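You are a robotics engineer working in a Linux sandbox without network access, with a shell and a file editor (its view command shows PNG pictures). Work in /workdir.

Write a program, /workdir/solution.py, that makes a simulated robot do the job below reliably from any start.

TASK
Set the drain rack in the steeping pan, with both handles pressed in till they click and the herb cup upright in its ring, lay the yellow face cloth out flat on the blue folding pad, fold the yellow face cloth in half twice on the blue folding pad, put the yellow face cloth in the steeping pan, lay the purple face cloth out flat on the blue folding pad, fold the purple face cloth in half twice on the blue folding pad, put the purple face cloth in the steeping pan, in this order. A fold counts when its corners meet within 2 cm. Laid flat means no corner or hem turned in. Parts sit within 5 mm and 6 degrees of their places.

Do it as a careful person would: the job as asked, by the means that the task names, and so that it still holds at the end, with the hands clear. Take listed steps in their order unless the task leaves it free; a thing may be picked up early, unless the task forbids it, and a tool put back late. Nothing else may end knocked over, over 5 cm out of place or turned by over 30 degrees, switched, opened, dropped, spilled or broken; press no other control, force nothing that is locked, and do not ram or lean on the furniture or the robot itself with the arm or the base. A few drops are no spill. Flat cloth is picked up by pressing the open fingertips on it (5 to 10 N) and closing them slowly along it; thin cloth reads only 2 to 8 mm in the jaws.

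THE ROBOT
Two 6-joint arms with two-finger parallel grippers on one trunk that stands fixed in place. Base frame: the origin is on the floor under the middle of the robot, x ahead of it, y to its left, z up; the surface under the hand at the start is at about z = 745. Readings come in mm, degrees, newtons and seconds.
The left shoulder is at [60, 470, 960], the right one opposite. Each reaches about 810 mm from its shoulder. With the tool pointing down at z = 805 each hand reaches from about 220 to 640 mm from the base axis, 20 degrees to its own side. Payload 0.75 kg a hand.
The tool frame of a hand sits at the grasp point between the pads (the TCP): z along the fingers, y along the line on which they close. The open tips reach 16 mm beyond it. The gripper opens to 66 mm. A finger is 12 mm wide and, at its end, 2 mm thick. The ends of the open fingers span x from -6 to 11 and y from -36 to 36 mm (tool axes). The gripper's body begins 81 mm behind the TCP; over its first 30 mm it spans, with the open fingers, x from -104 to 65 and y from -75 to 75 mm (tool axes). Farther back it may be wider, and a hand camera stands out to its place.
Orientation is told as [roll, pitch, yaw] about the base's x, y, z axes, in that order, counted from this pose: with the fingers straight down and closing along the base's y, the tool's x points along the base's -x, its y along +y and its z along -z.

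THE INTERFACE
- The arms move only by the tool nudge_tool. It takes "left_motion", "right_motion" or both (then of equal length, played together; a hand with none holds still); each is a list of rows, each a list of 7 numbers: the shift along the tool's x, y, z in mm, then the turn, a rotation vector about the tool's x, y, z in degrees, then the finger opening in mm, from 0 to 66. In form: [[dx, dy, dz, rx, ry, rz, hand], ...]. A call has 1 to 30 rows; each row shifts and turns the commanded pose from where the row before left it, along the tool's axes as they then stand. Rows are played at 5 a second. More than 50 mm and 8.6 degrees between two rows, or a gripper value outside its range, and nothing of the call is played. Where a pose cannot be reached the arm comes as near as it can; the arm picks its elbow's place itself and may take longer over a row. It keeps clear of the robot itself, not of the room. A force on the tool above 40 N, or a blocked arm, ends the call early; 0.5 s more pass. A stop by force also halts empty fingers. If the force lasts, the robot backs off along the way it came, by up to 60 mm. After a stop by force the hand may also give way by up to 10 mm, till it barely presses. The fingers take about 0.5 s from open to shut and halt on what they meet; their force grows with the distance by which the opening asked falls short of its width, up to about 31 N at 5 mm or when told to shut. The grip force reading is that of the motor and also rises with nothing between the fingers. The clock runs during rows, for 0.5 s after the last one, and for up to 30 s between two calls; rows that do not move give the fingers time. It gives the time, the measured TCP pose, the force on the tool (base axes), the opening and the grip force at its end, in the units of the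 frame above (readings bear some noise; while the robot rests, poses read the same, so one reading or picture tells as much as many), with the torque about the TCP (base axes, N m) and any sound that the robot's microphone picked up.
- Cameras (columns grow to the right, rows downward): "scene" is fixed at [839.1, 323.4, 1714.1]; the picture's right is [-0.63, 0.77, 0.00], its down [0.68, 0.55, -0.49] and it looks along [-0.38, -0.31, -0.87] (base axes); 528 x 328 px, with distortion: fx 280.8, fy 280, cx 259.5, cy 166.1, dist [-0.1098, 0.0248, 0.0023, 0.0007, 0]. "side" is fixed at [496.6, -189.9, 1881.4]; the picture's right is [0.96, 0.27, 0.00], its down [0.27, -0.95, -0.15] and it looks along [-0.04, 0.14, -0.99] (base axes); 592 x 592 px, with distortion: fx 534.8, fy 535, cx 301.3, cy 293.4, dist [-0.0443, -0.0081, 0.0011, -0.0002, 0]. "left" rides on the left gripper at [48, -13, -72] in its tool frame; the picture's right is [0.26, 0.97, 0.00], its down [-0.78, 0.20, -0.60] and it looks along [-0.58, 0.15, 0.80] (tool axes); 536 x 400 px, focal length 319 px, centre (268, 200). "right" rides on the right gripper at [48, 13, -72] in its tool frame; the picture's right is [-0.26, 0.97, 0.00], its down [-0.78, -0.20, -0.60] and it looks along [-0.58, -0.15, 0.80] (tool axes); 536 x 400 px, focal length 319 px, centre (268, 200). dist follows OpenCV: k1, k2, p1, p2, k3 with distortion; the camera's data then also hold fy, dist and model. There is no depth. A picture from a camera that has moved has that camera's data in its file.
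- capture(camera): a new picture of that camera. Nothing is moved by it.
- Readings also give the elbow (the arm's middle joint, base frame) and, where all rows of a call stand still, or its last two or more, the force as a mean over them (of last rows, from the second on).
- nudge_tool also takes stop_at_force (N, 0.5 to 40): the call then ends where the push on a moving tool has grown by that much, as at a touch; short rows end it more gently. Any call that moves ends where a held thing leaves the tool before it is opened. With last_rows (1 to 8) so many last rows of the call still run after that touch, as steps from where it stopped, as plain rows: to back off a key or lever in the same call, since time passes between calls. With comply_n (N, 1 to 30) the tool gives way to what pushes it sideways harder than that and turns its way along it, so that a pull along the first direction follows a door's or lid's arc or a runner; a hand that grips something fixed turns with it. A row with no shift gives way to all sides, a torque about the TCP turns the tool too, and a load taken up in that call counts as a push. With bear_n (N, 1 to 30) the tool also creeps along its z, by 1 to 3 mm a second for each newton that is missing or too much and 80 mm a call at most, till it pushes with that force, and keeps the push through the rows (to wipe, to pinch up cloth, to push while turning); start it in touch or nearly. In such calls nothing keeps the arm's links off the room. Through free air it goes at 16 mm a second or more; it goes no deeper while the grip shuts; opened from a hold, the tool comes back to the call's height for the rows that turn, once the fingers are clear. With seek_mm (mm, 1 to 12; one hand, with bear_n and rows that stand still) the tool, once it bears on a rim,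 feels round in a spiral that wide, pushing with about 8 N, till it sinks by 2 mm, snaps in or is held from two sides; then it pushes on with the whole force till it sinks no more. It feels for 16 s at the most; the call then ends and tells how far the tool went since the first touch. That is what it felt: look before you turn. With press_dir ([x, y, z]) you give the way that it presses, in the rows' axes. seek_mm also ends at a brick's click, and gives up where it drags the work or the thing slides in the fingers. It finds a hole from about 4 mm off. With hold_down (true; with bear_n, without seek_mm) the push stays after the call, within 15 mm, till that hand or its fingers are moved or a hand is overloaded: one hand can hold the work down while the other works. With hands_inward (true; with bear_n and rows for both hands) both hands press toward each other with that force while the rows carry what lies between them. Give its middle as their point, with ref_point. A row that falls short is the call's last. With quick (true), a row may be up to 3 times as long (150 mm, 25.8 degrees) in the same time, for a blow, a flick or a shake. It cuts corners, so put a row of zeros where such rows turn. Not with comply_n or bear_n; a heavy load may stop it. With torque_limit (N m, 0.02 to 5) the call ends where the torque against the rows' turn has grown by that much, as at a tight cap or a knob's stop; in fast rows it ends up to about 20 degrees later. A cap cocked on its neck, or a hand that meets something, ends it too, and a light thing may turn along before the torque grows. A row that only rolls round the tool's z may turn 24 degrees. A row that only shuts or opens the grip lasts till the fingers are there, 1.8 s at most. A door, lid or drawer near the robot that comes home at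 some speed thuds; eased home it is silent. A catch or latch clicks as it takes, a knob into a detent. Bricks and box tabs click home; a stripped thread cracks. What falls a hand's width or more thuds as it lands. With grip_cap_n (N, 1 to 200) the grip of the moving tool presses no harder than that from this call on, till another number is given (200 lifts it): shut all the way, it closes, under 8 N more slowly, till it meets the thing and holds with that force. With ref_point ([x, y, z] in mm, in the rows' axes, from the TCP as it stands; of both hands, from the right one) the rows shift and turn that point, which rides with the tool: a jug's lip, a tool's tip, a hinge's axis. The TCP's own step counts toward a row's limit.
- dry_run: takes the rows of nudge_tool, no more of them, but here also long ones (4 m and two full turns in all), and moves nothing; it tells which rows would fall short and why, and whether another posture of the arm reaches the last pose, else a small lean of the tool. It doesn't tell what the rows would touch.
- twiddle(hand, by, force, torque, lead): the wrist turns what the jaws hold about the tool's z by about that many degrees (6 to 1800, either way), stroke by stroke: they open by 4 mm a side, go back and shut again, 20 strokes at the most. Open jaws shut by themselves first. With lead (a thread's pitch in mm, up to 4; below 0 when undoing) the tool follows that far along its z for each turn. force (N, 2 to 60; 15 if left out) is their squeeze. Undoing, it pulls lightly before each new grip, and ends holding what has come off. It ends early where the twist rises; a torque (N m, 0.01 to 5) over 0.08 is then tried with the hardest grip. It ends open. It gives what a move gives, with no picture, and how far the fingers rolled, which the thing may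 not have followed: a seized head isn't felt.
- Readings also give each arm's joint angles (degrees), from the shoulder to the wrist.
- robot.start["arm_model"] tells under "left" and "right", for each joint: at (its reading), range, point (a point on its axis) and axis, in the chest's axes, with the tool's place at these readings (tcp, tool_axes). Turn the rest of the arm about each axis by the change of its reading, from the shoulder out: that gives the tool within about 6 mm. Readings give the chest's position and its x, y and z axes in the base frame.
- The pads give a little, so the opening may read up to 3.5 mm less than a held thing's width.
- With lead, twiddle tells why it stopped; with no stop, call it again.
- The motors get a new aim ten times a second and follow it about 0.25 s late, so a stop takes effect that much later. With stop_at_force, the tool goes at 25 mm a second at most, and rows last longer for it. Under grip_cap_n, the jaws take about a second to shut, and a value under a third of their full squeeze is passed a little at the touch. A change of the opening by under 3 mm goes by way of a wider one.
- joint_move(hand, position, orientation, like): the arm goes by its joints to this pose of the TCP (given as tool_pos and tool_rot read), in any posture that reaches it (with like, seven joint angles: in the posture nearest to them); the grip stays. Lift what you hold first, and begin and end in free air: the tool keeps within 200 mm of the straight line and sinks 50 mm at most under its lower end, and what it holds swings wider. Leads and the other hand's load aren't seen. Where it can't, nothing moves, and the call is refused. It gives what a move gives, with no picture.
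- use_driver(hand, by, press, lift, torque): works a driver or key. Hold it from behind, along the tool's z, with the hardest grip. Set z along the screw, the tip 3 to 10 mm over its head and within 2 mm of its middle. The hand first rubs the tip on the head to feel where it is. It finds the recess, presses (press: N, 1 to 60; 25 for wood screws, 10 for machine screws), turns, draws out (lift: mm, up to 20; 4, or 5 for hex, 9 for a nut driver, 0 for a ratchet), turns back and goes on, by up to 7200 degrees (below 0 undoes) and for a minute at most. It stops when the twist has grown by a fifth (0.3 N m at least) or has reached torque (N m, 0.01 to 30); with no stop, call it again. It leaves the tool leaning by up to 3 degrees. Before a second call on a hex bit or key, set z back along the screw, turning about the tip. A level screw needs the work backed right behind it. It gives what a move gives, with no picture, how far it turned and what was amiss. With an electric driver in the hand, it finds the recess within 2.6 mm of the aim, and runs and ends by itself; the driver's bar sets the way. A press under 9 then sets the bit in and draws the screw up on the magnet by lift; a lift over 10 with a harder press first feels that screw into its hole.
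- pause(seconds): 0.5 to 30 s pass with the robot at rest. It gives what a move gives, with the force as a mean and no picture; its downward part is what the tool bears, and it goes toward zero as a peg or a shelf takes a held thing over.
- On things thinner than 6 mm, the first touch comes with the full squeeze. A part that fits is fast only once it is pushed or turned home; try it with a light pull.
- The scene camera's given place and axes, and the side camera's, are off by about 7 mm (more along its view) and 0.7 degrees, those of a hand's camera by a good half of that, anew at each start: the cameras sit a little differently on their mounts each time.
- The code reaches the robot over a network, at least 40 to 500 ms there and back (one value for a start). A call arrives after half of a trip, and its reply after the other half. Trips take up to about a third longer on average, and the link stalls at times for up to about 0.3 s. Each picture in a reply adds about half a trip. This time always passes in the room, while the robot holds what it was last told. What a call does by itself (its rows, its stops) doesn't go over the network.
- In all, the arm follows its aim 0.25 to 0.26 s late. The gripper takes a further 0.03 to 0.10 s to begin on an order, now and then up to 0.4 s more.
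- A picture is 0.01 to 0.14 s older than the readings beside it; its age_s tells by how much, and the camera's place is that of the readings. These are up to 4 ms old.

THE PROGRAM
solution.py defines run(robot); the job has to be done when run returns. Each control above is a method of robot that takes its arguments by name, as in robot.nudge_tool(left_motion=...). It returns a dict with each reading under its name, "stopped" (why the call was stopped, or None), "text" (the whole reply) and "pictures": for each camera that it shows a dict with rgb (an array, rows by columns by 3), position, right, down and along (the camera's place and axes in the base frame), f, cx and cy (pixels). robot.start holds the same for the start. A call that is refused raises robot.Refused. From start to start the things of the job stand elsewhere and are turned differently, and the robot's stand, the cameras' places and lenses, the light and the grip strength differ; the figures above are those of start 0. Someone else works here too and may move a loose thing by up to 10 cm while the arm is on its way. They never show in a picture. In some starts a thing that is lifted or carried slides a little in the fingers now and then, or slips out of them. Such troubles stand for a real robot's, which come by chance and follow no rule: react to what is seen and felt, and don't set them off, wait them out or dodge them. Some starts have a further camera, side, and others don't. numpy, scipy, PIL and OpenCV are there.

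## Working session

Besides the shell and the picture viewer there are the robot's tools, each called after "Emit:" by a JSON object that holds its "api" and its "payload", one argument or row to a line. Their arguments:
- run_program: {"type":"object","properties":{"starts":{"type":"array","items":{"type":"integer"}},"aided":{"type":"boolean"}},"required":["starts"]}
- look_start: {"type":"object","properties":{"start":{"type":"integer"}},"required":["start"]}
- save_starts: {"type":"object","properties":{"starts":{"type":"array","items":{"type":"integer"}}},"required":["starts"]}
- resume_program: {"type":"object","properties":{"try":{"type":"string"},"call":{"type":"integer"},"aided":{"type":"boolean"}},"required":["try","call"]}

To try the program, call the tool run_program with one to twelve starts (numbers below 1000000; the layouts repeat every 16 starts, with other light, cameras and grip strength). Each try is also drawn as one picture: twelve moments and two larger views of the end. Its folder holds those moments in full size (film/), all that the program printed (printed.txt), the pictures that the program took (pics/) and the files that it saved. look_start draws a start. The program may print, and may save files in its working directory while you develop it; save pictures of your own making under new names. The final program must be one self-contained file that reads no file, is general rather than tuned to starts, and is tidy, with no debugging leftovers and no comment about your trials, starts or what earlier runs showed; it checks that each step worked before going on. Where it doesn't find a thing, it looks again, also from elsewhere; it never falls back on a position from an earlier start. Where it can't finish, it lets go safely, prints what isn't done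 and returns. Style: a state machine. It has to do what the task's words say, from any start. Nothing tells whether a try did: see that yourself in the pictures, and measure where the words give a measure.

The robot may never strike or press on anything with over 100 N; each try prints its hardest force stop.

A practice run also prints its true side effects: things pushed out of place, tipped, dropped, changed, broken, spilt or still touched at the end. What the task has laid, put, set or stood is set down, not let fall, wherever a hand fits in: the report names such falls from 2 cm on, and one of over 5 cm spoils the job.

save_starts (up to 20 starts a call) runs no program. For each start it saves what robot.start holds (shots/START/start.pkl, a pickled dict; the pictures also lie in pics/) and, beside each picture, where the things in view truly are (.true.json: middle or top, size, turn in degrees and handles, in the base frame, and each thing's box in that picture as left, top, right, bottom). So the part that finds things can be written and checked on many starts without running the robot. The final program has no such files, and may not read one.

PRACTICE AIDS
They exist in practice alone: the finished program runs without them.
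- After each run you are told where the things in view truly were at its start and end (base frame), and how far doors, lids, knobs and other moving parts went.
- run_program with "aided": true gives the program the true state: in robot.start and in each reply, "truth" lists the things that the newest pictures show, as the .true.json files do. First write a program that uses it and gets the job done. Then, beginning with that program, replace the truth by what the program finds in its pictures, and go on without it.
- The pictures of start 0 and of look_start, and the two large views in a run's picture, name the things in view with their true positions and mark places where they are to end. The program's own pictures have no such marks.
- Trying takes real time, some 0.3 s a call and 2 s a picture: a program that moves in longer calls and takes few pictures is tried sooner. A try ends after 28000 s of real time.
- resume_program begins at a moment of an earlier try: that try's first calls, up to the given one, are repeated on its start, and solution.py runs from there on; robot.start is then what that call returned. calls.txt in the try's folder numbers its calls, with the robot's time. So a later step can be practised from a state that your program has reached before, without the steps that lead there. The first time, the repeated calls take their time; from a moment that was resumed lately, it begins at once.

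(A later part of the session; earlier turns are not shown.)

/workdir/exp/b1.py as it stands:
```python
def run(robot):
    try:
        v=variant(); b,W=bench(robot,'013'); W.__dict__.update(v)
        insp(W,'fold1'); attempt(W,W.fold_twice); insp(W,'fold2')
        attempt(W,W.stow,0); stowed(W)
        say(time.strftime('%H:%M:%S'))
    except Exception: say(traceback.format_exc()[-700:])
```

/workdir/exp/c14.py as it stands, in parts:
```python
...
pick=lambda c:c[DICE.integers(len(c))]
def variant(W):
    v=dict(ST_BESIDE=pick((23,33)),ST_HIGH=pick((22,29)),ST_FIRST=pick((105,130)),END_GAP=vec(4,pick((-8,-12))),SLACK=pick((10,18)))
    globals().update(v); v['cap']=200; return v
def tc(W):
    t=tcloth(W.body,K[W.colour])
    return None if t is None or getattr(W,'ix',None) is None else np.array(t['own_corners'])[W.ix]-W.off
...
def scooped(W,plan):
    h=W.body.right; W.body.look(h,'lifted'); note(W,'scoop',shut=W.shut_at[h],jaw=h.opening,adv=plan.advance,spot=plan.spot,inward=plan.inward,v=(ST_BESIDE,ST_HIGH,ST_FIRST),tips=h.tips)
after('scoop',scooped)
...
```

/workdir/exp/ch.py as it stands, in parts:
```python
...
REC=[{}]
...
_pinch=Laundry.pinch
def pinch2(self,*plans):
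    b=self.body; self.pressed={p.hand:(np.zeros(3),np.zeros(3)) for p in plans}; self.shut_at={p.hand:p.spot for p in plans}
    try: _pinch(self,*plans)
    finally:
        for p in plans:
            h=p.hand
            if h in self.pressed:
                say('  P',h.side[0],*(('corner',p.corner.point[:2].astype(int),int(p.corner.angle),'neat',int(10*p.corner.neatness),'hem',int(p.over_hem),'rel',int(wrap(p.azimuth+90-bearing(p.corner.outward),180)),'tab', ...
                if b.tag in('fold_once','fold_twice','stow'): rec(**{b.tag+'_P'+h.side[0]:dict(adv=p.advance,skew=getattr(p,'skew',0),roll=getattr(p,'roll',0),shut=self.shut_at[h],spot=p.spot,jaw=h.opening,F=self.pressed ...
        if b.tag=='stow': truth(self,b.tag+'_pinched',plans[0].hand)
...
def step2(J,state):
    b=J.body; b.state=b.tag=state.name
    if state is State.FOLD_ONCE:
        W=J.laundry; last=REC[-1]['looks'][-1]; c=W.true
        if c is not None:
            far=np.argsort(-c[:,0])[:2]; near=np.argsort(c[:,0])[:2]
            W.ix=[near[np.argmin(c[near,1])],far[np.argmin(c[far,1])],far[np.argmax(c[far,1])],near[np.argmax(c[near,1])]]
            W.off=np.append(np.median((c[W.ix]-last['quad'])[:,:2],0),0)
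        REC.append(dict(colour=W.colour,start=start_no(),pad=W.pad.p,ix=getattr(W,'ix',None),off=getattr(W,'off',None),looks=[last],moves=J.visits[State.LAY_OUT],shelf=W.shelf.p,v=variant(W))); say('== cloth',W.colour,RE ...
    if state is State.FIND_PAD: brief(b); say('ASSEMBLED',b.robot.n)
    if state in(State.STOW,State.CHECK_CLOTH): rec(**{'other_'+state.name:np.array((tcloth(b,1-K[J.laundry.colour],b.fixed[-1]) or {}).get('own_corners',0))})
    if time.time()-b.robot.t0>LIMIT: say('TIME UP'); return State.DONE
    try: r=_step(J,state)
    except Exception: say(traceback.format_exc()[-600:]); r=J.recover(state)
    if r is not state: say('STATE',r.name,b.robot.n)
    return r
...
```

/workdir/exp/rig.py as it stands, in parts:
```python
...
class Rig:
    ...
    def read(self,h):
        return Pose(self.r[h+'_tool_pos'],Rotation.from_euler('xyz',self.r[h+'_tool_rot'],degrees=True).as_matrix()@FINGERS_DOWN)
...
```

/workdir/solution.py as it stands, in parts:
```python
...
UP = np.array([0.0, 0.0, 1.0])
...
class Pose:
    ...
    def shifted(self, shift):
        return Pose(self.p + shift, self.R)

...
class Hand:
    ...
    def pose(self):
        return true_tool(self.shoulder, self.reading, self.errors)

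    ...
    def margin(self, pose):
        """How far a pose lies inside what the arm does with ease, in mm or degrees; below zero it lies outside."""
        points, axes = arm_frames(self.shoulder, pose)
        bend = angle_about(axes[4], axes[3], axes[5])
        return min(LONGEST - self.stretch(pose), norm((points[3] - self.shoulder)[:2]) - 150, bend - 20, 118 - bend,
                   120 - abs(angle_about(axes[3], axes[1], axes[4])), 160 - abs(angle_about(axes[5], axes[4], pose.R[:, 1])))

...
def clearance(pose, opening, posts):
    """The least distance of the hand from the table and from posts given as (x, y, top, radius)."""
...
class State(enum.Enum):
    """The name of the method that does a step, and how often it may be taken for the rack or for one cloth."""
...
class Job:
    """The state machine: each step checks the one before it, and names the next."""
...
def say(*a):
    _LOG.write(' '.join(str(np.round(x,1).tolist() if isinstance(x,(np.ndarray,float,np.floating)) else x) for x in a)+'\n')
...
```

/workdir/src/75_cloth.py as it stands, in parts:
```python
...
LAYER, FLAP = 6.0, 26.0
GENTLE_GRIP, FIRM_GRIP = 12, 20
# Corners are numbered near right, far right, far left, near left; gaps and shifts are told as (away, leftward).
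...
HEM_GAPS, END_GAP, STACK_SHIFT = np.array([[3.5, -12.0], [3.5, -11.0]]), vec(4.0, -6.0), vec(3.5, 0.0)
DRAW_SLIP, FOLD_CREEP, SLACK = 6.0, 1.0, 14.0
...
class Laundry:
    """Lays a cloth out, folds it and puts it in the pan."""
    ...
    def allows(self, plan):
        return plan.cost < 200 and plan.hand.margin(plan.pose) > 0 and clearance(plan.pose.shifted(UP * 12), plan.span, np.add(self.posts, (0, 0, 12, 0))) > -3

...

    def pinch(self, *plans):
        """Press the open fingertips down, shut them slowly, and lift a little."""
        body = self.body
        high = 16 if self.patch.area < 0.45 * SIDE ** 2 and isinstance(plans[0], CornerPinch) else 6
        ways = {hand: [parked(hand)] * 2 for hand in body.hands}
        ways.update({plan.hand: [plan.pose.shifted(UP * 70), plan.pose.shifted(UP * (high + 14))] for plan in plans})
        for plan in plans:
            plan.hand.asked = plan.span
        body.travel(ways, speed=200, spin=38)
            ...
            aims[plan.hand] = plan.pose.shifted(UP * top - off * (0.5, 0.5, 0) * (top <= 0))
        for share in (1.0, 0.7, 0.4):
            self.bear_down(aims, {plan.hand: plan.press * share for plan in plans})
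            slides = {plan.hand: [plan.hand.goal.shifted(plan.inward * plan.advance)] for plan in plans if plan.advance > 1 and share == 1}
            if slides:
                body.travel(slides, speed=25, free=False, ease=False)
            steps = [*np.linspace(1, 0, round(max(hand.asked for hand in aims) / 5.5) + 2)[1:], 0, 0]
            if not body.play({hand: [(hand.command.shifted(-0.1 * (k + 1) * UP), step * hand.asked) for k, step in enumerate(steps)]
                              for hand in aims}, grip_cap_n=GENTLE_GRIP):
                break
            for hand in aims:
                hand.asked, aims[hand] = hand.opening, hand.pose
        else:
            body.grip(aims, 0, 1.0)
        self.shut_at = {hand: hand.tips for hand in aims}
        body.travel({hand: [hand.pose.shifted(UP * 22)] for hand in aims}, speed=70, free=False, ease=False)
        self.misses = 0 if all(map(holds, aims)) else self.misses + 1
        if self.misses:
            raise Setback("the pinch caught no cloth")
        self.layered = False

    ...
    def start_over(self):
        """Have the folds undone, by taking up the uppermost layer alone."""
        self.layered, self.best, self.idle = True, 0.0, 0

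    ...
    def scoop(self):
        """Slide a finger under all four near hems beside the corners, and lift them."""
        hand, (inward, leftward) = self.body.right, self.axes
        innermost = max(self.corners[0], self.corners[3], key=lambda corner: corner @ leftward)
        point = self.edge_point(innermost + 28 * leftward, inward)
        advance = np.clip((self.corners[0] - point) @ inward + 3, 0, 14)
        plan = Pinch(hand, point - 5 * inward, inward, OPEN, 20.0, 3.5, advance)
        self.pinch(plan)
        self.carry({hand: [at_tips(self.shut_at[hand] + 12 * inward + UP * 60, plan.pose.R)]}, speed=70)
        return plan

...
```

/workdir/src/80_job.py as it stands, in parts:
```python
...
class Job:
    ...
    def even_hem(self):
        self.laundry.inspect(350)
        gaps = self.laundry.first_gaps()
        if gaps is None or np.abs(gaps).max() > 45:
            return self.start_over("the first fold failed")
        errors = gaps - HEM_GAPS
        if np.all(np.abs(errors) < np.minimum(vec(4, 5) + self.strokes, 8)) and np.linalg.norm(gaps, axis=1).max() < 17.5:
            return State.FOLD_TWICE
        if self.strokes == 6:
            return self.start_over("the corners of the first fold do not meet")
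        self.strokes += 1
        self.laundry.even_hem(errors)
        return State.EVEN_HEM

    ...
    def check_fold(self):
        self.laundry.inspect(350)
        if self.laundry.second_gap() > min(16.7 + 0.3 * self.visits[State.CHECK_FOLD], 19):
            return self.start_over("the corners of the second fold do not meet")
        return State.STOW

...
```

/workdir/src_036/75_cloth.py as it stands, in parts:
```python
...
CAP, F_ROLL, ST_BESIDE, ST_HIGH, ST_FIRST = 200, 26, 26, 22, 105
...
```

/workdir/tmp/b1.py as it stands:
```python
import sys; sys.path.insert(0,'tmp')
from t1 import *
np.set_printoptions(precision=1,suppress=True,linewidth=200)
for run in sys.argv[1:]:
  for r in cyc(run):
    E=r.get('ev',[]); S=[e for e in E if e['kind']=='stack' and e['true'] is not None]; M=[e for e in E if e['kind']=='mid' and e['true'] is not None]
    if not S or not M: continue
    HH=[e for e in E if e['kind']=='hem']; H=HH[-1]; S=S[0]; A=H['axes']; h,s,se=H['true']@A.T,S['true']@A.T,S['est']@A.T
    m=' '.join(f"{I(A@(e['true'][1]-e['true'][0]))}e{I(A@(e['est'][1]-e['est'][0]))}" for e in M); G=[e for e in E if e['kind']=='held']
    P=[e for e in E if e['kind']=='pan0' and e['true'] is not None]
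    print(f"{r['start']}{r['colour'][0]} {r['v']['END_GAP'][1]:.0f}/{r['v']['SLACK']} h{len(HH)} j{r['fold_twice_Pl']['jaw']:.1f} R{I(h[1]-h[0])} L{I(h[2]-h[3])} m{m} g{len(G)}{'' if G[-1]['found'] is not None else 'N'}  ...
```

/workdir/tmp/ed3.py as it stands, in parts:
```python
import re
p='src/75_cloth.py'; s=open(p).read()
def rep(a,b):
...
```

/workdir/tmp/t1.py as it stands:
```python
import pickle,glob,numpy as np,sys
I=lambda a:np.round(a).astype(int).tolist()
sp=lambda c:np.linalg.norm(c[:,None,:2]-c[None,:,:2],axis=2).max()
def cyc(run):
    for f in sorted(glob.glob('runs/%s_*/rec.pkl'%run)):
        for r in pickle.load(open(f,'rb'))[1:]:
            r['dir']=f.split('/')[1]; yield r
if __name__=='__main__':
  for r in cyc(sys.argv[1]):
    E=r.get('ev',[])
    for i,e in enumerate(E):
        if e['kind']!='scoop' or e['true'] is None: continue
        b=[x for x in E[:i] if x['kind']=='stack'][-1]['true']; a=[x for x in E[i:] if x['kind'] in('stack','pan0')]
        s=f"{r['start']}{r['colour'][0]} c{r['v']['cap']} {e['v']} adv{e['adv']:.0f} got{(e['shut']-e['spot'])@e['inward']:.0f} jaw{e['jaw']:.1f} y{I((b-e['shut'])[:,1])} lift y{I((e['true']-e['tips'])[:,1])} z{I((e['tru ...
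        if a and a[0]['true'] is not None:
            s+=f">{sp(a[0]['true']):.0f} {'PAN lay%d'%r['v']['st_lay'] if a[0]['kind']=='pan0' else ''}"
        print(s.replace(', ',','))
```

```bash
cd /workdir; cat > tmp/ed4.py <<'E'
p='src/75_cloth.py'; s=open(p).read()
def rep(a,b):
    global s
    assert s.count(a)==1,(s.count(a),a); s=s.replace(a,b)
rep('FIRM_GRIP = 12, 20','FIRM_GRIP = 12, 24')
rep('def pinch(self, *plans):','def pinch(self, *plans, grip=GENTLE_GRIP):')
rep('grip_cap_n=GENTLE_GRIP','grip_cap_n=grip')
rep('''20.0, 3.5, advance)
        self.pinch(plan)''','''20.0, 3.5, advance)
        self.pinch(plan, grip=FIRM_GRIP)''')
rep('''        return plan.cost < 200 and plan.hand.margin(plan.pose) > 0 and clearance(plan.pose.shifted(UP * 12), plan.span, np.add(self.posts, (0, 0, 12, 0))) > -3''',
'''        if plan.cost >= 200 or plan.hand.margin(plan.pose) <= 0:
            return False
        return clearance(plan.pose.shifted(UP * 12), plan.span, np.add(self.posts, (0, 0, 12, 0))) > -3''')
open(p,'w').write(s)
p='exp/ch.py'; s=open(p).read()
rep('def pinch2(self,*plans):','def pinch2(self,*plans,**kw):'); rep('try: _pinch(self,*plans)','try: _pinch(self,*plans,**kw)')
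open(p,'w').write(s)
p='exp/c14.py'; s=open(p).read()
rep(s[s.index("    v=dict(ST_B"):s.index('def tc(')],"    W.bite=float(pick((2,4))); return dict(bite=W.bite,cap=12,END_GAP=END_GAP,SLACK=0)\n")
rep('(ST_BESIDE,ST_HIGH,ST_FIRST)','(28,22,130)')
s+='''
_cf=Job.check_fold
def cf2(J):
    r=_cf(J)
    if r is State.STOW and time.time()-J.body.robot.t0<1250: return J.start_over('forced')
    return r
Job.check_fold=cf2
_te=Laundry.take_end
def te2(W):
    b=W.bite
    try: return _te(W)
    finally: say('  BITE',b,W.rejects,W.body.left.opening); REC[-1].setdefault('bites',[]).append((b,W.body.left.opening))
Laundry.take_end=te2
LIMIT=3100
'''
open('exp/c15.py','w').write(s)
E
./py tmp/ed4.py; ./ex.sh exp/ch.py exp/c15.py; ./py -m py_compile solution.py; cat tmp/f2.py | head -30; timeout 200 ./py tmp/f2.py | tail -5 | cut -c1-200
```

```text
from dev import *
for f in sorted(glob.glob('/workdir/src/[2-9]*.py')): exec(open(f).read())
from fake import *
import time,dv
Swatch.find=lambda s,P,g,ax:g+3*ax[0]
for pad in((495,5),(445,55),(445,-95)):
    f,b,W=setup(pad); px,py=pad; my=py+np.clip(15-py,0,25); nx=np.clip(300,px-169,px-155); W.shelf=W.shelf.shifted(UP*10)
    def do(name,poly,fn,d=480):
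        f.poly=poly; W.place=vec(*np.mean(poly,0),749); n=f.n
        try: f.stat={}; W.inspect(d); t1=f.t; k=f.n-n; r=fn()
        except Setback as e: print('SETBACK',e); r=None
        print(pad,name,k,len(W.patch.unseen),f'{f.t-t1:.0f}s',{k:(v[0],v[1]-n) for k,v in f.stat.items()},r if r is None else np.round(r).tolist())
    do('fold1',rect(nx+137,my,275,275,0),W.fold_once)
    do('gaps',rect(nx+69,my,137,275,0),lambda:W.first_gaps(),350)
    do('even',rect(nx+69,my,137,275,0),lambda:W.even_hem(vec(10,5,12,-4).reshape(2,2)),350)
    do('fold2',rect(nx+69,my,137,275,0),W.fold_twice,350); y=W.corners[1][1]+70
    do('gap2',rect(nx+69,y,137,140,0),W.second_gap,350)
    c=W.corners.copy(),W.axes.copy()
    for ST_BESIDE,ST_FIRST in((23,105),(33,130)):
        W.corners,W.axes=c; do('stow',rect(nx+69,y,137,140,0),W.stow,350)
    do('pan',rect(px+50,py-335,137,140,0),W.lies_in_pan,400)
(445, -95) fold2 1 0 15s {'gap': (29, 1), 'margin': (5, 6), 'clear': (-9, 7)} None
(445, -95) gap2 1 0 3s {'gap': (-66, 2), 'margin': (-3, 2), 'clear': (32, 1)} inf
(445, -95) stow 1 0 34s {'gap': (-51, 1), 'margin': (-3, 12), 'clear': (-2, 6)} None
(445, -95) stow 1 0 34s {'gap': (88, 2), 'margin': (-3, 12), 'clear': (-2, 6)} None
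(445, -95) pan 3 0 0s {'gap': (610, 1), 'margin': (15, 1), 'clear': (52, 1)} 1.0
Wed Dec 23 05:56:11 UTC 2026
```

Emit:
{"api": "run_program", "payload": {
  "starts": [144,145,146,147,148,149,150,151,152,153,154,155],
  "aided": true
}}

```text
start 144: the program ran to its end; ended at 1380 s after 783 calls; force stops 2, the hardest at 40 N; side effects: none; picture: runs/037_start144/film.png
truly, at the start (base frame, mm): drain rack middle [526.0, 46.0, 765.0], turned -60.0 degrees; herb cup middle [312.0, -481.0, 774.0], turned 107.0 degrees; lifting handle middle [356.0, -207.0, 778.0], turned 152.0 degrees; lifting handle middle [312.0, -378.0, 778.0], turned 94.0 degrees; face cloth middle [409.0, 358.0, 769.0], its own corners [[385.0, 430.0, 748.0], [337.0, 343.0, 749.0], [484.0, 290.0, 748.0], [389.0, 449.0, 789.0]], 25% lying open; blue folding pad top [495.0, 5.0, 749.0], turned 90.0 degrees; pan top [545.0, -330.0, 749.0], turned -90.0 degrees; face cloth middle [676.0, 386.0, 767.0], its own corners [[699.0, 387.0, 748.0], [670.0, 304.0, 784.0], [753.0, 467.0, 748.0], [652.0, 498.0, 748.0]], 33% lying open; steeping pan middle [545.0, -330.0, 770.0], turned -90.0 degrees
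truly, at the end (base frame, mm): drain rack middle [548.0, -328.0, 765.0], turned -90.0 degrees; herb cup middle [432.0, -394.0, 787.0], turned 101.0 degrees; lifting handle middle [428.0, -328.0, 797.0], turned 162.0 degrees; lifting handle middle [668.0, -328.0, 797.0], turned 46.0 degrees; face cloth middle [541.0, -327.0, 771.0], its own corners [[486.0, -265.0, 761.0], [471.0, -269.0, 768.0], [475.0, -260.0, 769.0], [490.0, -247.0, 771.0]], 28% lying open; blue folding pad top [495.0, 5.0, 749.0], turned 90.0 degrees; pan top [546.0, -330.0, 749.0], turned -90.0 degrees; face cloth middle [383.0, 5.0, 756.0], its own corners [[323.0, 132.0, 770.0], [327.0, 145.0, 760.0], [307.0, -121.0, 755.0], [319.0, -140.0, 759.0]], 51% lying open; steeping pan middle [546.0, -330.0, 770.0], turned -90.0 degrees

start 145: the program ran to its end; ended at 1302 s after 629 calls; force stops 1, the hardest at 50 N; side effects: none; picture: runs/037_start145/film.png
truly, at the start (base frame, mm): drain rack middle [525.0, -59.0, 765.0], turned 135.0 degrees; herb cup middle [299.0, -431.0, 774.0], turned -85.0 degrees; lifting handle middle [352.0, -553.0, 778.0], turned 76.0 degrees; lifting handle middle [313.0, -21.0, 782.0], turned -112.0 degrees; face cloth middle [333.0, 266.0, 768.0], its own corners [[323.0, 336.0, 748.0], [282.0, 244.0, 748.0], [408.0, 188.0, 748.0], [339.0, 369.0, 763.0]], 25% lying open; blue folding pad top [445.0, -45.0, 749.0], turned 90.0 degrees; pan top [495.0, -380.0, 749.0], turned -90.0 degrees; face cloth middle [550.0, 310.0, 767.0], its own corners [[584.0, 310.0, 749.0], [512.0, 231.0, 748.0], [556.0, 407.0, 777.0], [545.0, 449.0, 751.0]], 26% lying open; steeping pan middle [495.0, -380.0, 770.0], turned -90.0 degrees
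truly, at the end (base frame, mm): drain rack middle [498.0, -380.0, 765.0], turned 90.0 degrees; herb cup middle [614.0, -313.0, 787.0], turned -86.0 degrees; lifting handle middle [618.0, -379.0, 797.0], turned 82.0 degrees; lifting handle middle [378.0, -380.0, 797.0], turned -177.0 degrees; face cloth middle [430.0, -22.0, 752.0], its own corners [[566.0, -161.0, 752.0], [289.0, -159.0, 755.0], [290.0, 114.0, 760.0], [565.0, 117.0, 753.0]], 99% lying open; blue folding pad top [445.0, -45.0, 749.0], turned 90.0 degrees; pan top [497.0, -380.0, 749.0], turned 90.0 degrees; face cloth middle [550.0, 310.0, 767.0], its own corners [[584.0, 310.0, 749.0], [512.0, 231.0, 748.0], [556.0, 407.0, 777.0], [545.0, 449.0, 751.0]], 26% lying open; steeping pan middle [497.0, -380.0, 770.0], turned -90.0 degrees

start 146: the program ran to its end; ended at 1458 s after 724 calls; force stops 9, the hardest at 52 N; side effects: none; picture: runs/037_start146/film.png
truly, at the start (base frame, mm): drain rack middle [459.0, 98.0, 765.0], turned -29.0 degrees; herb cup middle [327.0, -447.0, 774.0], turned -171.0 degrees; lifting handle middle [333.0, -128.0, 782.0], turned 121.0 degrees; lifting handle middle [465.0, -129.0, 782.0], turned 109.0 degrees; face cloth middle [320.0, 406.0, 769.0], its own corners [[282.0, 462.0, 748.0], [261.0, 360.0, 752.0], [402.0, 369.0, 748.0], [250.0, 465.0, 748.0]], 25% lying open; blue folding pad top [445.0, 55.0, 749.0], turned 90.0 degrees; pan top [495.0, -280.0, 749.0], turned -90.0 degrees; face cloth middle [539.0, 433.0, 767.0], its own corners [[571.0, 428.0, 748.0], [490.0, 358.0, 750.0], [550.0, 529.0, 776.0], [559.0, 572.0, 751.0]], 26% lying open; steeping pan middle [495.0, -280.0, 770.0], turned -90.0 degrees
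truly, at the end (base frame, mm): drain rack middle [497.0, -280.0, 765.0], turned -90.0 degrees; herb cup middle [382.0, -346.0, 787.0], turned 177.0 degrees; lifting handle middle [617.0, -279.0, 797.0], turned 59.0 degrees; lifting handle middle [377.0, -280.0, 797.0], turned 26.0 degrees; face cloth middle [488.0, -269.0, 771.0], its own corners [[436.0, -196.0, 776.0], [442.0, -188.0, 776.0], [441.0, -193.0, 761.0], [428.0, -196.0, 764.0]], 27% lying open; blue folding pad top [445.0, 55.0, 749.0], turned 90.0 degrees; pan top [496.0, -279.0, 749.0], turned -90.0 degrees; face cloth middle [347.0, 46.0, 755.0], its own corners [[269.0, 171.0, 761.0], [298.0, -102.0, 765.0], [291.0, -91.0, 752.0], [285.0, 186.0, 752.0]], 51% lying open; steeping pan middle [496.0, -279.0, 770.0], turned -90.0 degrees

start 147: the program ran to its end; ended at 1251 s after 664 calls; force stops 1, the hardest at 40 N; side effects: none; picture: runs/037_start147/film.png
truly, at the start (base frame, mm): drain rack middle [528.0, -43.0, 765.0], turned 170.0 degrees; herb cup middle [307.0, -530.0, 774.0], turned -162.0 degrees; lifting handle middle [338.0, -245.0, 782.0], turned 118.0 degrees; lifting handle middle [365.0, -59.0, 782.0], turned 112.0 degrees; face cloth middle [376.0, 252.0, 770.0], its own corners [[358.0, 321.0, 748.0], [312.0, 230.0, 750.0], [461.0, 172.0, 748.0], [334.0, 346.0, 763.0]], 23% lying open; blue folding pad top [445.0, -95.0, 749.0], turned 90.0 degrees; pan top [495.0, -430.0, 749.0], turned -90.0 degrees; face cloth middle [582.0, 292.0, 768.0], its own corners [[616.0, 292.0, 748.0], [555.0, 207.0, 751.0], [561.0, 385.0, 776.0], [568.0, 432.0, 752.0]], 25% lying open; steeping pan middle [495.0, -430.0, 770.0], turned -90.0 degrees
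truly, at the end (base frame, mm): drain rack middle [499.0, -428.0, 765.0], turned 90.0 degrees; herb cup middle [616.0, -363.0, 787.0], turned 153.0 degrees; lifting handle middle [619.0, -428.0, 797.0], turned 84.0 degrees; lifting handle middle [379.0, -428.0, 797.0], turned 11.0 degrees; face cloth middle [418.0, -74.0, 755.0], its own corners [[294.0, 64.0, 755.0], [570.0, 41.0, 752.0], [502.0, -158.0, 764.0], [276.0, -205.0, 760.0]], 82% lying open; blue folding pad top [445.0, -95.0, 749.0], turned 90.0 degrees; pan top [497.0, -429.0, 749.0], turned 90.0 degrees; face cloth middle [582.0, 292.0, 768.0], its own corners [[616.0, 292.0, 748.0], [555.0, 207.0, 751.0], [561.0, 385.0, 776.0], [568.0, 432.0, 752.0]], 25% lying open; steeping pan middle [497.0, -429.0, 770.0], turned -90.0 degrees

start 148: the program ran to its end; ended at 1317 s after 777 calls; force stops 2, the hardest at 40 N; side effects: none; picture: runs/037_start148/film.png
truly, at the start (base frame, mm): drain rack middle [541.0, 38.0, 763.0], turned 91.0 degrees; herb cup middle [281.0, -345.0, 774.0], turned 6.0 degrees; lifting handle middle [325.0, -45.0, 782.0], turned 17.0 degrees; lifting handle middle [394.0, -106.0, 782.0], turned 43.0 degrees; face cloth middle [352.0, 362.0, 770.0], its own corners [[312.0, 420.0, 748.0], [305.0, 314.0, 748.0], [451.0, 307.0, 748.0], [314.0, 449.0, 779.0]], 27% lying open; blue folding pad top [445.0, 55.0, 749.0], turned 90.0 degrees; pan top [495.0, -280.0, 749.0], turned -90.0 degrees; face cloth middle [590.0, 467.0, 766.0], its own corners [[614.0, 468.0, 748.0], [577.0, 385.0, 783.0], [680.0, 530.0, 748.0], [572.0, 582.0, 748.0]], 33% lying open; steeping pan middle [495.0, -280.0, 770.0], turned -90.0 degrees
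truly, at the end (base frame, mm): drain rack middle [498.0, -280.0, 765.0], turned 90.0 degrees; herb cup middle [615.0, -215.0, 787.0], turned -19.0 degrees; lifting handle middle [618.0, -280.0, 797.0], turned -23.0 degrees; lifting handle middle [378.0, -279.0, 797.0], turned 48.0 degrees; face cloth middle [492.0, -274.0, 771.0], its own corners [[436.0, -203.0, 761.0], [433.0, -209.0, 786.0], [422.0, -216.0, 774.0], [424.0, -210.0, 771.0]], 26% lying open; blue folding pad top [445.0, 55.0, 749.0], turned 90.0 degrees; pan top [497.0, -280.0, 749.0], turned 90.0 degrees; face cloth middle [438.0, 53.0, 752.0], its own corners [[571.0, -90.0, 752.0], [573.0, 188.0, 752.0], [298.0, 190.0, 760.0], [294.0, -74.0, 752.0]], 99% lying open; steeping pan middle [497.0, -280.0, 770.0], turned -90.0 degrees

start 149: the program ran to its end; ended at 1324 s after 735 calls; force stops 2, the hardest at 49 N; side effects: none; picture: runs/037_start149/film.png
truly, at the start (base frame, mm): drain rack middle [495.0, -19.0, 765.0], turned -170.0 degrees; herb cup middle [335.0, -359.0, 774.0], turned 25.0 degrees; lifting handle middle [437.0, -506.0, 778.0], turned -41.0 degrees; lifting handle middle [319.0, -211.0, 778.0], turned 40.0 degrees; face cloth middle [377.0, 390.0, 770.0], its own corners [[334.0, 445.0, 748.0], [365.0, 339.0, 748.0], [476.0, 351.0, 751.0], [317.0, 459.0, 752.0]], 26% lying open; blue folding pad top [495.0, 5.0, 749.0], turned 90.0 degrees; pan top [545.0, -330.0, 749.0], turned -90.0 degrees; face cloth middle [692.0, 393.0, 765.0], its own corners [[720.0, 381.0, 748.0], [682.0, 298.0, 784.0], [776.0, 480.0, 748.0], [682.0, 503.0, 748.0]], 34% lying open; steeping pan middle [545.0, -330.0, 770.0], turned -90.0 degrees
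truly, at the end (base frame, mm): drain rack middle [548.0, -327.0, 765.0], turned 90.0 degrees; herb cup middle [664.0, -261.0, 787.0], turned 82.0 degrees; lifting handle middle [668.0, -328.0, 797.0], turned -53.0 degrees; lifting handle middle [428.0, -327.0, 797.0], turned -69.0 degrees; face cloth middle [533.0, -326.0, 774.0], its own corners [[479.0, -258.0, 771.0], [482.0, -253.0, 774.0], [486.0, -259.0, 761.0], [475.0, -258.0, 764.0]], 25% lying open; blue folding pad top [495.0, 5.0, 749.0], turned 90.0 degrees; pan top [546.0, -329.0, 749.0], turned 90.0 degrees; face cloth middle [393.0, -27.0, 762.0], its own corners [[330.0, -89.0, 770.0], [323.0, -81.0, 756.0], [326.0, -85.0, 760.0], [333.0, -99.0, 759.0]], 27% lying open; steeping pan middle [546.0, -329.0, 770.0], turned -90.0 degrees

start 150: the program ran to its end; ended at 1384 s after 767 calls; force stops 1, the hardest at 40 N; side effects: none; picture: runs/037_start150/film.png
truly, at the start (base frame, mm): drain rack middle [514.0, 58.0, 765.0], turned 53.0 degrees; herb cup middle [341.0, -360.0, 774.0], turned -153.0 degrees; lifting handle middle [316.0, -169.0, 782.0], turned 50.0 degrees; lifting handle middle [432.0, -161.0, 782.0], turned 131.0 degrees; face cloth middle [421.0, 380.0, 768.0], its own corners [[399.0, 448.0, 748.0], [368.0, 348.0, 748.0], [508.0, 316.0, 748.0], [401.0, 477.0, 766.0]], 26% lying open; blue folding pad top [495.0, 5.0, 749.0], turned 90.0 degrees; pan top [545.0, -330.0, 749.0], turned -90.0 degrees; face cloth middle [613.0, 414.0, 764.0], its own corners [[645.0, 408.0, 748.0], [568.0, 334.0, 748.0], [660.0, 512.0, 771.0], [640.0, 532.0, 748.0]], 27% lying open
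truly, at the end (base frame, mm): drain rack middle [551.0, -332.0, 765.0], turned 90.0 degrees; herb cup middle [667.0, -265.0, 787.0], turned -156.0 degrees; lifting handle middle [671.0, -331.0, 797.0], turned -18.0 degrees; lifting handle middle [431.0, -332.0, 797.0], turned 156.0 degrees; face cloth middle [542.0, -330.0, 771.0], its own corners [[477.0, -251.0, 768.0], [484.0, -262.0, 767.0], [490.0, -263.0, 761.0], [495.0, -265.0, 795.0]], 28% lying open; blue folding pad top [495.0, 5.0, 749.0], turned 90.0 degrees; pan top [549.0, -330.0, 749.0], turned 90.0 degrees; face cloth middle [434.0, -4.0, 760.0], its own corners [[457.0, -81.0, 757.0], [348.0, 158.0, 767.0], [585.0, 58.0, 756.0], [445.0, -181.0, 752.0]], 63% lying open; steeping pan middle [549.0, -330.0, 770.0], turned -90.0 degrees

start 151: the program ran to its end; ended at 1280 s after 719 calls; force stops 1, the hardest at 40 N; side effects: none; picture: runs/037_start151/film.png
truly, at the start (base frame, mm): drain rack middle [542.0, 1.0, 765.0], turned -56.0 degrees; herb cup middle [356.0, -447.0, 774.0], turned 145.0 degrees; lifting handle middle [340.0, -242.0, 781.0], turned -90.0 degrees; lifting handle middle [300.0, -358.0, 778.0], turned -45.0 degrees; face cloth middle [395.0, 323.0, 771.0], its own corners [[347.0, 375.0, 748.0], [371.0, 263.0, 748.0], [494.0, 292.0, 750.0], [338.0, 397.0, 757.0]], 25% lying open; blue folding pad top [495.0, 5.0, 749.0], turned 90.0 degrees; pan top [545.0, -330.0, 749.0], turned -90.0 degrees; face cloth middle [654.0, 362.0, 767.0], its own corners [[685.0, 355.0, 748.0], [606.0, 286.0, 748.0], [660.0, 458.0, 774.0], [672.0, 504.0, 748.0]], 26% lying open; steeping pan middle [545.0, -330.0, 770.0], turned -90.0 degrees
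truly, at the end (base frame, mm): drain rack middle [547.0, -330.0, 765.0], turned -90.0 degrees; herb cup middle [432.0, -397.0, 787.0], turned 142.0 degrees; lifting handle middle [427.0, -331.0, 797.0], turned -117.0 degrees; lifting handle middle [667.0, -329.0, 797.0], turned -89.0 degrees; face cloth middle [540.0, -327.0, 769.0], its own corners [[473.0, -265.0, 765.0], [464.0, -271.0, 774.0], [483.0, -253.0, 777.0], [480.0, -263.0, 761.0]], 28% lying open; blue folding pad top [495.0, 5.0, 749.0], turned 90.0 degrees; face cloth middle [538.0, -332.0, 797.0], its own corners [[487.0, -263.0, 790.0], [491.0, -263.0, 784.0], [490.0, -261.0, 802.0], [477.0, -260.0, 793.0]], 24% lying open; steeping pan middle [546.0, -330.0, 770.0], turned -90.0 degrees

start 152: the program ran to its end; ended at 1390 s after 802 calls; force stops 5, the hardest at 40 N; side effects: none; picture: runs/037_start152/film.png
truly, at the start (base frame, mm): drain rack middle [463.0, 12.0, 765.0], turned 60.0 degrees; herb cup middle [293.0, -409.0, 774.0], turned 89.0 degrees; lifting handle middle [401.0, -191.0, 782.0], turned -95.0 degrees; lifting handle middle [306.0, -200.0, 782.0], turned -43.0 degrees; face cloth middle [339.0, 313.0, 770.0], its own corners [[289.0, 364.0, 748.0], [301.0, 255.0, 748.0], [436.0, 289.0, 748.0], [285.0, 394.0, 771.0]], 26% lying open; blue folding pad top [445.0, -45.0, 749.0], turned 90.0 degrees; pan top [495.0, -380.0, 749.0], turned -90.0 degrees; face cloth middle [634.0, 342.0, 767.0], its own corners [[657.0, 325.0, 748.0], [570.0, 283.0, 753.0], [753.0, 373.0, 748.0], [680.0, 447.0, 748.0]], 32% lying open; steeping pan middle [495.0, -380.0, 770.0], turned -90.0 degrees
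truly, at the end (base frame, mm): drain rack middle [495.0, -381.0, 765.0], turned 90.0 degrees; herb cup middle [612.0, -315.0, 787.0], turned 91.0 degrees; lifting handle middle [375.0, -382.0, 797.0], turned -63.0 degrees; lifting handle middle [615.0, -381.0, 797.0], turned -81.0 degrees; face cloth middle [480.0, -376.0, 771.0], its own corners [[433.0, -304.0, 786.0], [424.0, -302.0, 769.0], [426.0, -295.0, 761.0], [435.0, -305.0, 761.0]], 26% lying open; blue folding pad top [445.0, -45.0, 749.0], turned 90.0 degrees; face cloth middle [477.0, -385.0, 798.0], its own corners [[429.0, -316.0, 788.0], [426.0, -309.0, 795.0], [427.0, -311.0, 801.0], [435.0, -305.0, 811.0]], 24% lying open; steeping pan middle [496.0, -380.0, 770.0], turned -90.0 degrees

start 153: the program ran to its end; ended at 1139 s after 701 calls; force stops 3, the hardest at 40 N; side effects: none; picture: runs/037_start153/film.png
truly, at the start (base frame, mm): drain rack middle [571.0, 18.0, 765.0], turned 62.0 degrees; herb cup middle [338.0, -388.0, 774.0], turned 169.0 degrees; lifting handle middle [314.0, -289.0, 778.0], turned 95.0 degrees; lifting handle middle [348.0, -80.0, 782.0], turned -83.0 degrees; face cloth middle [391.0, 384.0, 770.0], its own corners [[364.0, 448.0, 748.0], [351.0, 344.0, 748.0], [475.0, 318.0, 749.0], [362.0, 477.0, 775.0]], 25% lying open; blue folding pad top [495.0, 5.0, 749.0], turned 90.0 degrees; pan top [545.0, -330.0, 749.0], turned -90.0 degrees; face cloth middle [653.0, 368.0, 765.0], its own corners [[678.0, 359.0, 748.0], [592.0, 303.0, 763.0], [766.0, 412.0, 748.0], [663.0, 517.0, 748.0]], 37% lying open; steeping pan middle [545.0, -330.0, 770.0], turned -90.0 degrees
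truly, at the end (base frame, mm): drain rack middle [549.0, -329.0, 765.0], turned 90.0 degrees; herb cup middle [665.0, -263.0, 787.0], turned 171.0 degrees; lifting handle middle [669.0, -329.0, 797.0], turned 32.0 degrees; lifting handle middle [429.0, -329.0, 797.0], turned -85.0 degrees; face cloth middle [542.0, -323.0, 769.0], its own corners [[479.0, -254.0, 765.0], [472.0, -261.0, 770.0], [488.0, -257.0, 778.0], [485.0, -254.0, 761.0]], 27% lying open; blue folding pad top [495.0, 5.0, 749.0], turned 90.0 degrees; face cloth middle [537.0, -330.0, 797.0], its own corners [[483.0, -261.0, 789.0], [490.0, -262.0, 784.0], [489.0, -250.0, 800.0], [475.0, -260.0, 794.0]], 25% lying open; steeping pan middle [547.0, -330.0, 770.0], turned -90.0 degrees

start 154: the program ran to its end; ended at 394 s after 282 calls; force stops 1, the hardest at 47 N; side effects: none; picture: runs/037_start154/film.png
truly, at the start (base frame, mm): drain rack middle [490.0, 86.0, 765.0], turned -64.0 degrees; herb cup middle [290.0, -399.0, 774.0], turned -92.0 degrees; lifting handle middle [418.0, -123.0, 782.0], turned 97.0 degrees; lifting handle middle [276.0, -318.0, 778.0], turned 0.0 degrees; face cloth middle [334.0, 428.0, 767.0], its own corners [[317.0, 503.0, 748.0], [275.0, 410.0, 748.0], [411.0, 364.0, 748.0], [375.0, 509.0, 774.0]], 27% lying open; blue folding pad top [445.0, 55.0, 749.0], turned 90.0 degrees; pan top [495.0, -280.0, 749.0], turned -90.0 degrees; face cloth middle [527.0, 419.0, 765.0], its own corners [[560.0, 419.0, 750.0], [487.0, 339.0, 748.0], [606.0, 483.0, 791.0], [517.0, 560.0, 752.0]], 30% lying open; steeping pan middle [495.0, -280.0, 770.0], turned -90.0 degrees
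truly, at the end (base frame, mm): drain rack middle [491.0, -221.0, 805.0], turned -67.0 degrees; herb cup middle [290.0, -399.0, 774.0], turned -92.0 degrees; lifting handle middle [381.0, -268.0, 837.0], turned 77.0 degrees; lifting handle middle [601.0, -175.0, 837.0], turned -22.0 degrees; face cloth middle [334.0, 428.0, 767.0], its own corners [[317.0, 503.0, 748.0], [275.0, 410.0, 748.0], [411.0, 364.0, 748.0], [375.0, 509.0, 774.0]], 27% lying open; blue folding pad top [445.0, 55.0, 749.0], turned 90.0 degrees; face cloth middle [527.0, 419.0, 765.0], its own corners [[560.0, 419.0, 750.0], [487.0, 339.0, 748.0], [606.0, 483.0, 791.0], [517.0, 560.0, 752.0]], 30% lying open; steeping pan middle [470.0, -263.0, 770.0], turned -83.0 degrees

start 155: the program ran to its end; ended at 1244 s after 727 calls; force stops 6, the hardest at 51 N; side effects: none; picture: runs/037_start155/film.png
truly, at the start (base frame, mm): drain rack middle [531.0, 6.0, 765.0], turned -77.0 degrees; herb cup middle [291.0, -415.0, 774.0], turned -80.0 degrees; lifting handle middle [300.0, -499.0, 778.0], turned -178.0 degrees; lifting handle middle [310.0, -92.0, 782.0], turned 87.0 degrees; face cloth middle [366.0, 316.0, 768.0], its own corners [[355.0, 387.0, 748.0], [311.0, 295.0, 748.0], [446.0, 229.0, 748.0], [363.0, 413.0, 760.0]], 26% lying open; blue folding pad top [445.0, 5.0, 749.0], turned 90.0 degrees; pan top [495.0, -330.0, 749.0], turned -90.0 degrees; face cloth middle [570.0, 427.0, 762.0], its own corners [[590.0, 400.0, 748.0], [517.0, 340.0, 769.0], [690.0, 421.0, 748.0], [605.0, 543.0, 748.0]], 41% lying open; steeping pan middle [495.0, -330.0, 770.0], turned -90.0 degrees
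truly, at the end (base frame, mm): drain rack middle [500.0, -328.0, 765.0], turned -90.0 degrees; herb cup middle [384.0, -393.0, 787.0], turned -21.0 degrees; lifting handle middle [620.0, -329.0, 797.0], turned -128.0 degrees; lifting handle middle [380.0, -328.0, 797.0], turned 72.0 degrees; face cloth middle [499.0, -319.0, 773.0], its own corners [[435.0, -260.0, 773.0], [442.0, -253.0, 771.0], [441.0, -262.0, 761.0], [428.0, -263.0, 766.0]], 26% lying open; blue folding pad top [445.0, 5.0, 749.0], turned 90.0 degrees; pan top [499.0, -329.0, 749.0], turned -90.0 degrees; face cloth middle [366.0, 21.0, 756.0], its own corners [[462.0, -52.0, 752.0], [354.0, -150.0, 752.0], [487.0, 90.0, 752.0], [340.0, 190.0, 753.0]], 53% lying open; steeping pan middle [499.0, -329.0, 770.0], turned -90.0 degrees
```

```bash
cd /workdir; for s in $(seq 144 155); do echo "$s: $(grep "PRINT\|== cloth\|TIME UP\|ASSEMBLED\|Trace" runs/037_start$s/dev.log | sed "s/PRINT //; s/The [a-z]* cloth is opened again: //; s/== cloth \(.\).*/[\1]/; s/the corners of the second fold do not meet/F2NO/; s/the first fold failed/F1FAIL/; s/the corners of the first fold do not meet/F1NO/; s/FOLD_TWICE: the pinch did not take the two layers well/rej/; s/ASSEMBLED/A/; s/Not done.*//; s/the pinch caught no cloth/miss/" | tr '\n' ' ') lay $(grep -c '^> spread\|^> hang' runs/037_start$s/dev.log)"; done; timeout 100 ./py tmp/b1.py 037 | cut -c1-200; grep -h BITE runs/037_*/dev.log | awk '{a[$2]=a[$2]" "$4} END{for(k in a)print k,a[k]}' | sort
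```

```text
144: A 132 [y] rej rej rej F2NO [y] rej rej LAY_OUT: miss [p] rej rej rej F2NO [p] TIME UP   lay 14
145: A 131 [y] forced [y] F2NO [y] F2NO [y] F1FAIL TIME UP    lay 20
146: A 126 [y] rej rej rej F2NO [y] [p] F2NO [p] rej rej TIME UP   lay 14
147: A 125 [y] forced [y] F2NO [y] rej F2NO TIME UP    lay 22
148: A 128 [y] rej F2NO [y] rej rej rej rej rej rej rej rej rej F1NO LAY_OUT: the cloth slipped out of the fingers [y] TIME UP   lay 16
149: A 134 [y] forced [y] [p] rej F2NO [p] rej TIME UP   lay 18
150: A 152 [y] rej rej rej rej forced [y] [p] rej it does not lie folded in the pan TIME UP   lay 15
151: A 131 [y] F1FAIL [y] forced [y] [p] rej F2NO [p]  lay 15
152: A 127 [y] rej rej rej forced [y] rej rej rej rej F2NO [y] rej [p] TIME UP   lay 13
153: A 129 [y] forced [y] rej forced [y] rej rej [p]  lay 13
154: FIT_HANDLE: the handle slipped or met something FIT_HANDLE: the handle was moved FIT_HANDLE: the handle is no longer where it was seen FIT_HANDLE: the handle is no longer where it was seen FIT_HANDLE: no loose handle was seen FIT_HANDLE: no loose handle was seen FIT_HANDLE: no loose handle was seen FIT_HANDLE: no loose handle was seen      lay 0
155: A 135 [y] forced [y] forced [y] rej rej F2NO [y] TIME UP   lay 16
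144y -6/0 h6 j7.8 R[8,-7] L[0,-11] m[11,8]e[11,4] [5,2]e[3,-4] g5 a[4,-2] b[6,-17] c[-6,7] w18e18
144y -6/0 h6 j5.5 R[6,-9] L[-2,-15] m[7,-3]e[5,-6] g5 a[8,-14] b[0,-13] c[1,1] w17e13>29
144p -6/0 h6 j5.4 R[0,-13] L[-11,-14] m[0,-4]e[2,-6] g3 a[-1,-5] b[-7,-10] c[13,2] w16e21
145y -6/0 h1 j6.2 R[4,-8] L[8,-14] m[6,-5]e[4,-8] g3 a[4,-4] b[6,-13] c[5,3] w15e12
145y -6/0 h3 j6.2 R[5,-15] L[4,-13] m[5,-8]e[7,-5] g2 a[4,-8] b[2,-10] c[3,-5] w16e19
145y -6/0 h2 j7.2 R[2,-10] L[0,-12] m[3,-3]e[2,-5] g2N a[0,-4] b[-5,-6] c[12,-4] w13e19
146y -6/0 h8 j4.8 R[1,-12] L[-11,-14] m[2,-7]e[5,-3] g2 a[2,-6] b[-11,-11] c[14,4] w16e18
146y -6/0 h2 j5.5 R[11,-13] L[3,-13] m[13,-11]e[7,-9] g3 a[9,-13] b[0,-3] c[5,-1] w16e15>16
146p -6/0 h1 j6.3 R[8,-13] L[-1,-14] m[9,-7]e[8,-5] g3 a[9,-7] b[0,-13] c[9,-6] w21e23
147y -6/0 h2 j6.6 R[-2,-12] L[-3,-20] m[-1,-10]e[2,-8] g3 a[-1,-11] b[-1,0] c[2,3] w14e11
147y -6/0 h3 j6.9 R[3,-10] L[-2,-13] m[4,-4]e[8,-2] g4N a[4,-5] b[-21,-108] c[41,87] w110einf
147y -6/0 h3 j5.2 R[2,-12] L[-1,-17] m[0,3]e[2,-2] g3 a[-1,2] b[6,-12] c[10,5] w19e21
148y -6/0 h4 j7.9 R[8,-10] L[-7,-10] m[9,-1]e[9,-3] g2N a[9,-3] b[-4,-11] c[5,15] w18e17
148y -6/0 h3 j4.8 R[9,-11] L[1,-10] m[8,-8]e[7,-8] g2 a[7,-10] b[0,-11] c[7,3] w13e13>19
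149y -6/0 h2 j6.5 R[7,-14] L[0,-16] m[8,-7]e[7,-6] g5 a[6,-7] b[1,-13] c[9,-2] w18e17
149y -6/0 h2 j6.1 R[-2,-10] L[2,-13] m[0,-9]e[2,-6] g3 a[-2,-11] b[4,-2] c[-4,-2] w11e9>11
149p -6/0 h3 j5.2 R[0,-4] L[0,-14] m[1,-1]e[-1,-4] [4,-4]e[6,-4] g3 a[4,-4] b[2,-14] c[16,-2] w24e22
150y -6/0 h10 j6.4 R[3,-6] L[-1,-11] m[4,-2]e[7,2] [3,-2]e[7,1] [3,-8]e[6,-3] g4 a[2,-7] b[0,-14] c[-1,0] w14e17
150y -6/0 h2 j6.5 R[1,-12] L[-11,-16] m[2,-4]e[3,-1] g3 a[2,-5] b[-11,-10] c[10,-1] w15e15>18
150p -6/0 h4 j5.5 R[-1,-6] L[1,-13] m[-1,-1]e[2,-6] g4 a[-1,-2] b[0,-16] c[0,11] w16e16>130
151y -6/0 h2 j6.9 R[3,-10] L[-4,-11] m[6,-6]e[5,-4] g3 a[6,-6] b[-5,-10] c[12,-2] w14e16
151y -6/0 h2 j6.8 R[6,-12] L[4,-16] m[7,-3]e[8,-1] g3 a[8,-3] b[6,-14] c[5,4] w15e14>26
151p -6/0 h4 j5.3 R[5,-13] L[-4,-16] m[6,-3]e[4,-3] g3 a[7,-4] b[1,-16] c[3,-3] w20e20
151p -6/0 h3 j6.2 R[4,-7] L[1,-10] m[5,-5]e[4,-5] g3 a[6,-6] b[0,-13] c[4,0] w14e13>14
152y -6/0 h5 j5.0 R[6,-8] L[6,-11] m[6,-5]e[5,-5] g2 a[6,-6] b[7,-12] c[4,6] w14e16
152y -6/0 h8 j5.1 R[7,-13] L[-12,-10] m[4,5]e[2,-8] g1 a[3,4] b[-2,-19] c[14,13] w19e19
152y -6/0 h5 j6.7 R[-7,-13] L[-9,-18] m[-6,-8]e[3,2] [-5,-14]e[2,-4] g2 a[-5,-14] b[-6,-7] c[3,-4] w15e12>13
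152p -6/0 h2 j6.7 R[3,-8] L[5,-13] m[4,-4]e[3,-7] g4 a[4,-6] b[7,-7] c[3,5] w11e10
153y -6/0 h2 j7.0 R[4,-13] L[2,-16] m[6,-8]e[4,-7] g2 a[5,-7] b[3,-14] c[7,7] w14e16
153y -6/0 h4 j6.6 R[4,-8] L[1,-14] m[5,-6]e[8,-4] g3 a[6,-5] b[6,-13] c[3,5] w14e15
153y -6/0 h5 j5.2 R[5,-10] L[1,-15] m[3,-1]e[2,0] [3,-3]e[5,-1] [3,-8]e[5,-3] g3 a[3,-8] b[1,-13] c[15,3] w19e17>16
153p -6/0 h1 j6.3 R[7,-10] L[6,-13] m[9,-3]e[7,-4] g3 a[9,-4] b[7,-13] c[6,1] w18e15>17
155y -6/0 h2 j5.2 R[3,-10] L[6,-13] m[7,-1]e[10,-2] [3,-5]e[5,-3] g3 a[3,-5] b[6,-15] c[2,4] w16e15
155y -6/0 h2 j6.0 R[1,-8] L[4,-12] m[2,-1]e[2,-7] g5 a[0,-5] b[2,-17] c[1,7] w17e15
155y -6/0 h7 j5.4 R[2,-12] L[-2,-14] m[3,-4]e[2,-5] g3 a[3,-4] b[-2,-14] c[12,3] w14e18
155y -6/0 h2 j6.5 R[9,-13] L[1,-15] m[10,-9]e[6,-10] g3 a[6,-12] b[1,-5] c[1,2] w15e13>17
0.0  5.5 12.9 12.1 11.6 12.1 11.0 11.1 12.0 9.4 6.4 5.1 6.7
1.0  11.1 12.7 6.6
2.0  4.8 4.8 7.2 6.3 4.9 6.6 4.8 4.8 4.8 6.5 6.1 4.8 6.5 6.9 4.8 4.5 10.5 6.7 5.2 6.0
3.0  7.8 12.0 10.3
4.0  5.0 10.1 5.0 6.2 6.2 4.8 5.5 4.7 6.9 5.2 7.9 14.5 5.0 5.9 4.7 4.5 6.8 5.3 6.2 4.8 4.9 7.0 8.7 4.9 6.3 4.3 6.5
6.0  8.9 5.1 5.1 5.2 10.3 5.5 5.1 11.0 5.1 5.1
7.0  5.4 4.9 4.8 4.2 5.0 5.2 5.4
```

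```bash
cd /workdir; cut -c1-250 runs/037_start154/dev.log | tail -45
```

```text
STATE SURVEY 178
> survey [178] t=263.3 real=293
STATE FIT_HANDLE 190
> fit_handle [190] t=278.2 real=309
SETBACK fit_handle the handle is no longer where it was seen
PRINT FIT_HANDLE: the handle is no longer where it was seen
STATE SURVEY 194
> survey [194] t=285.3 real=313
STATE FIT_HANDLE 206
> fit_handle [206] t=298.1 real=342
SETBACK fit_handle the handle is no longer where it was seen
PRINT FIT_HANDLE: the handle is no longer where it was seen
STATE SURVEY 210
> survey [210] t=305.4 real=346
STATE FIT_HANDLE 222
> fit_handle [222] t=318.3 real=360
SETBACK fit_handle no loose handle was seen
PRINT FIT_HANDLE: no loose handle was seen
STATE SURVEY 224
> survey [224] t=322.7 real=363
STATE FIT_HANDLE 236
> fit_handle [236] t=335.5 real=377
SETBACK fit_handle no loose handle was seen
PRINT FIT_HANDLE: no loose handle was seen
STATE SURVEY 238
> survey [238] t=340.0 real=379
STATE FIT_HANDLE 250
> fit_handle [250] t=353.6 real=392
SETBACK fit_handle no loose handle was seen
PRINT FIT_HANDLE: no loose handle was seen
STATE SURVEY 252
> survey [252] t=358.2 real=395
STATE FIT_HANDLE 264
> fit_handle [264] t=370.9 real=407
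SETBACK fit_handle no loose handle was seen
PRINT FIT_HANDLE: no loose handle was seen
STATE SURVEY 266
> survey [266] t=375.4 real=410
STATE FIT_HANDLE 278
PRINT Not done: pressing in both handles
PRINT Not done: standing the herb cup in its ring
PRINT Not done: folding the yellow cloth and putting it in the pan
PRINT Not done: folding the purple cloth and putting it in the pan
   T drain  [491, -221, 805] y-67 t0 | herb c [290, -399, 774] y-92 t0 | liftin [381, -268, 837] y77 t0 | liftin [601, -175, 837] y-22 t0 | steepi [470, -263, 770] y-83 t0
END 394.3
```

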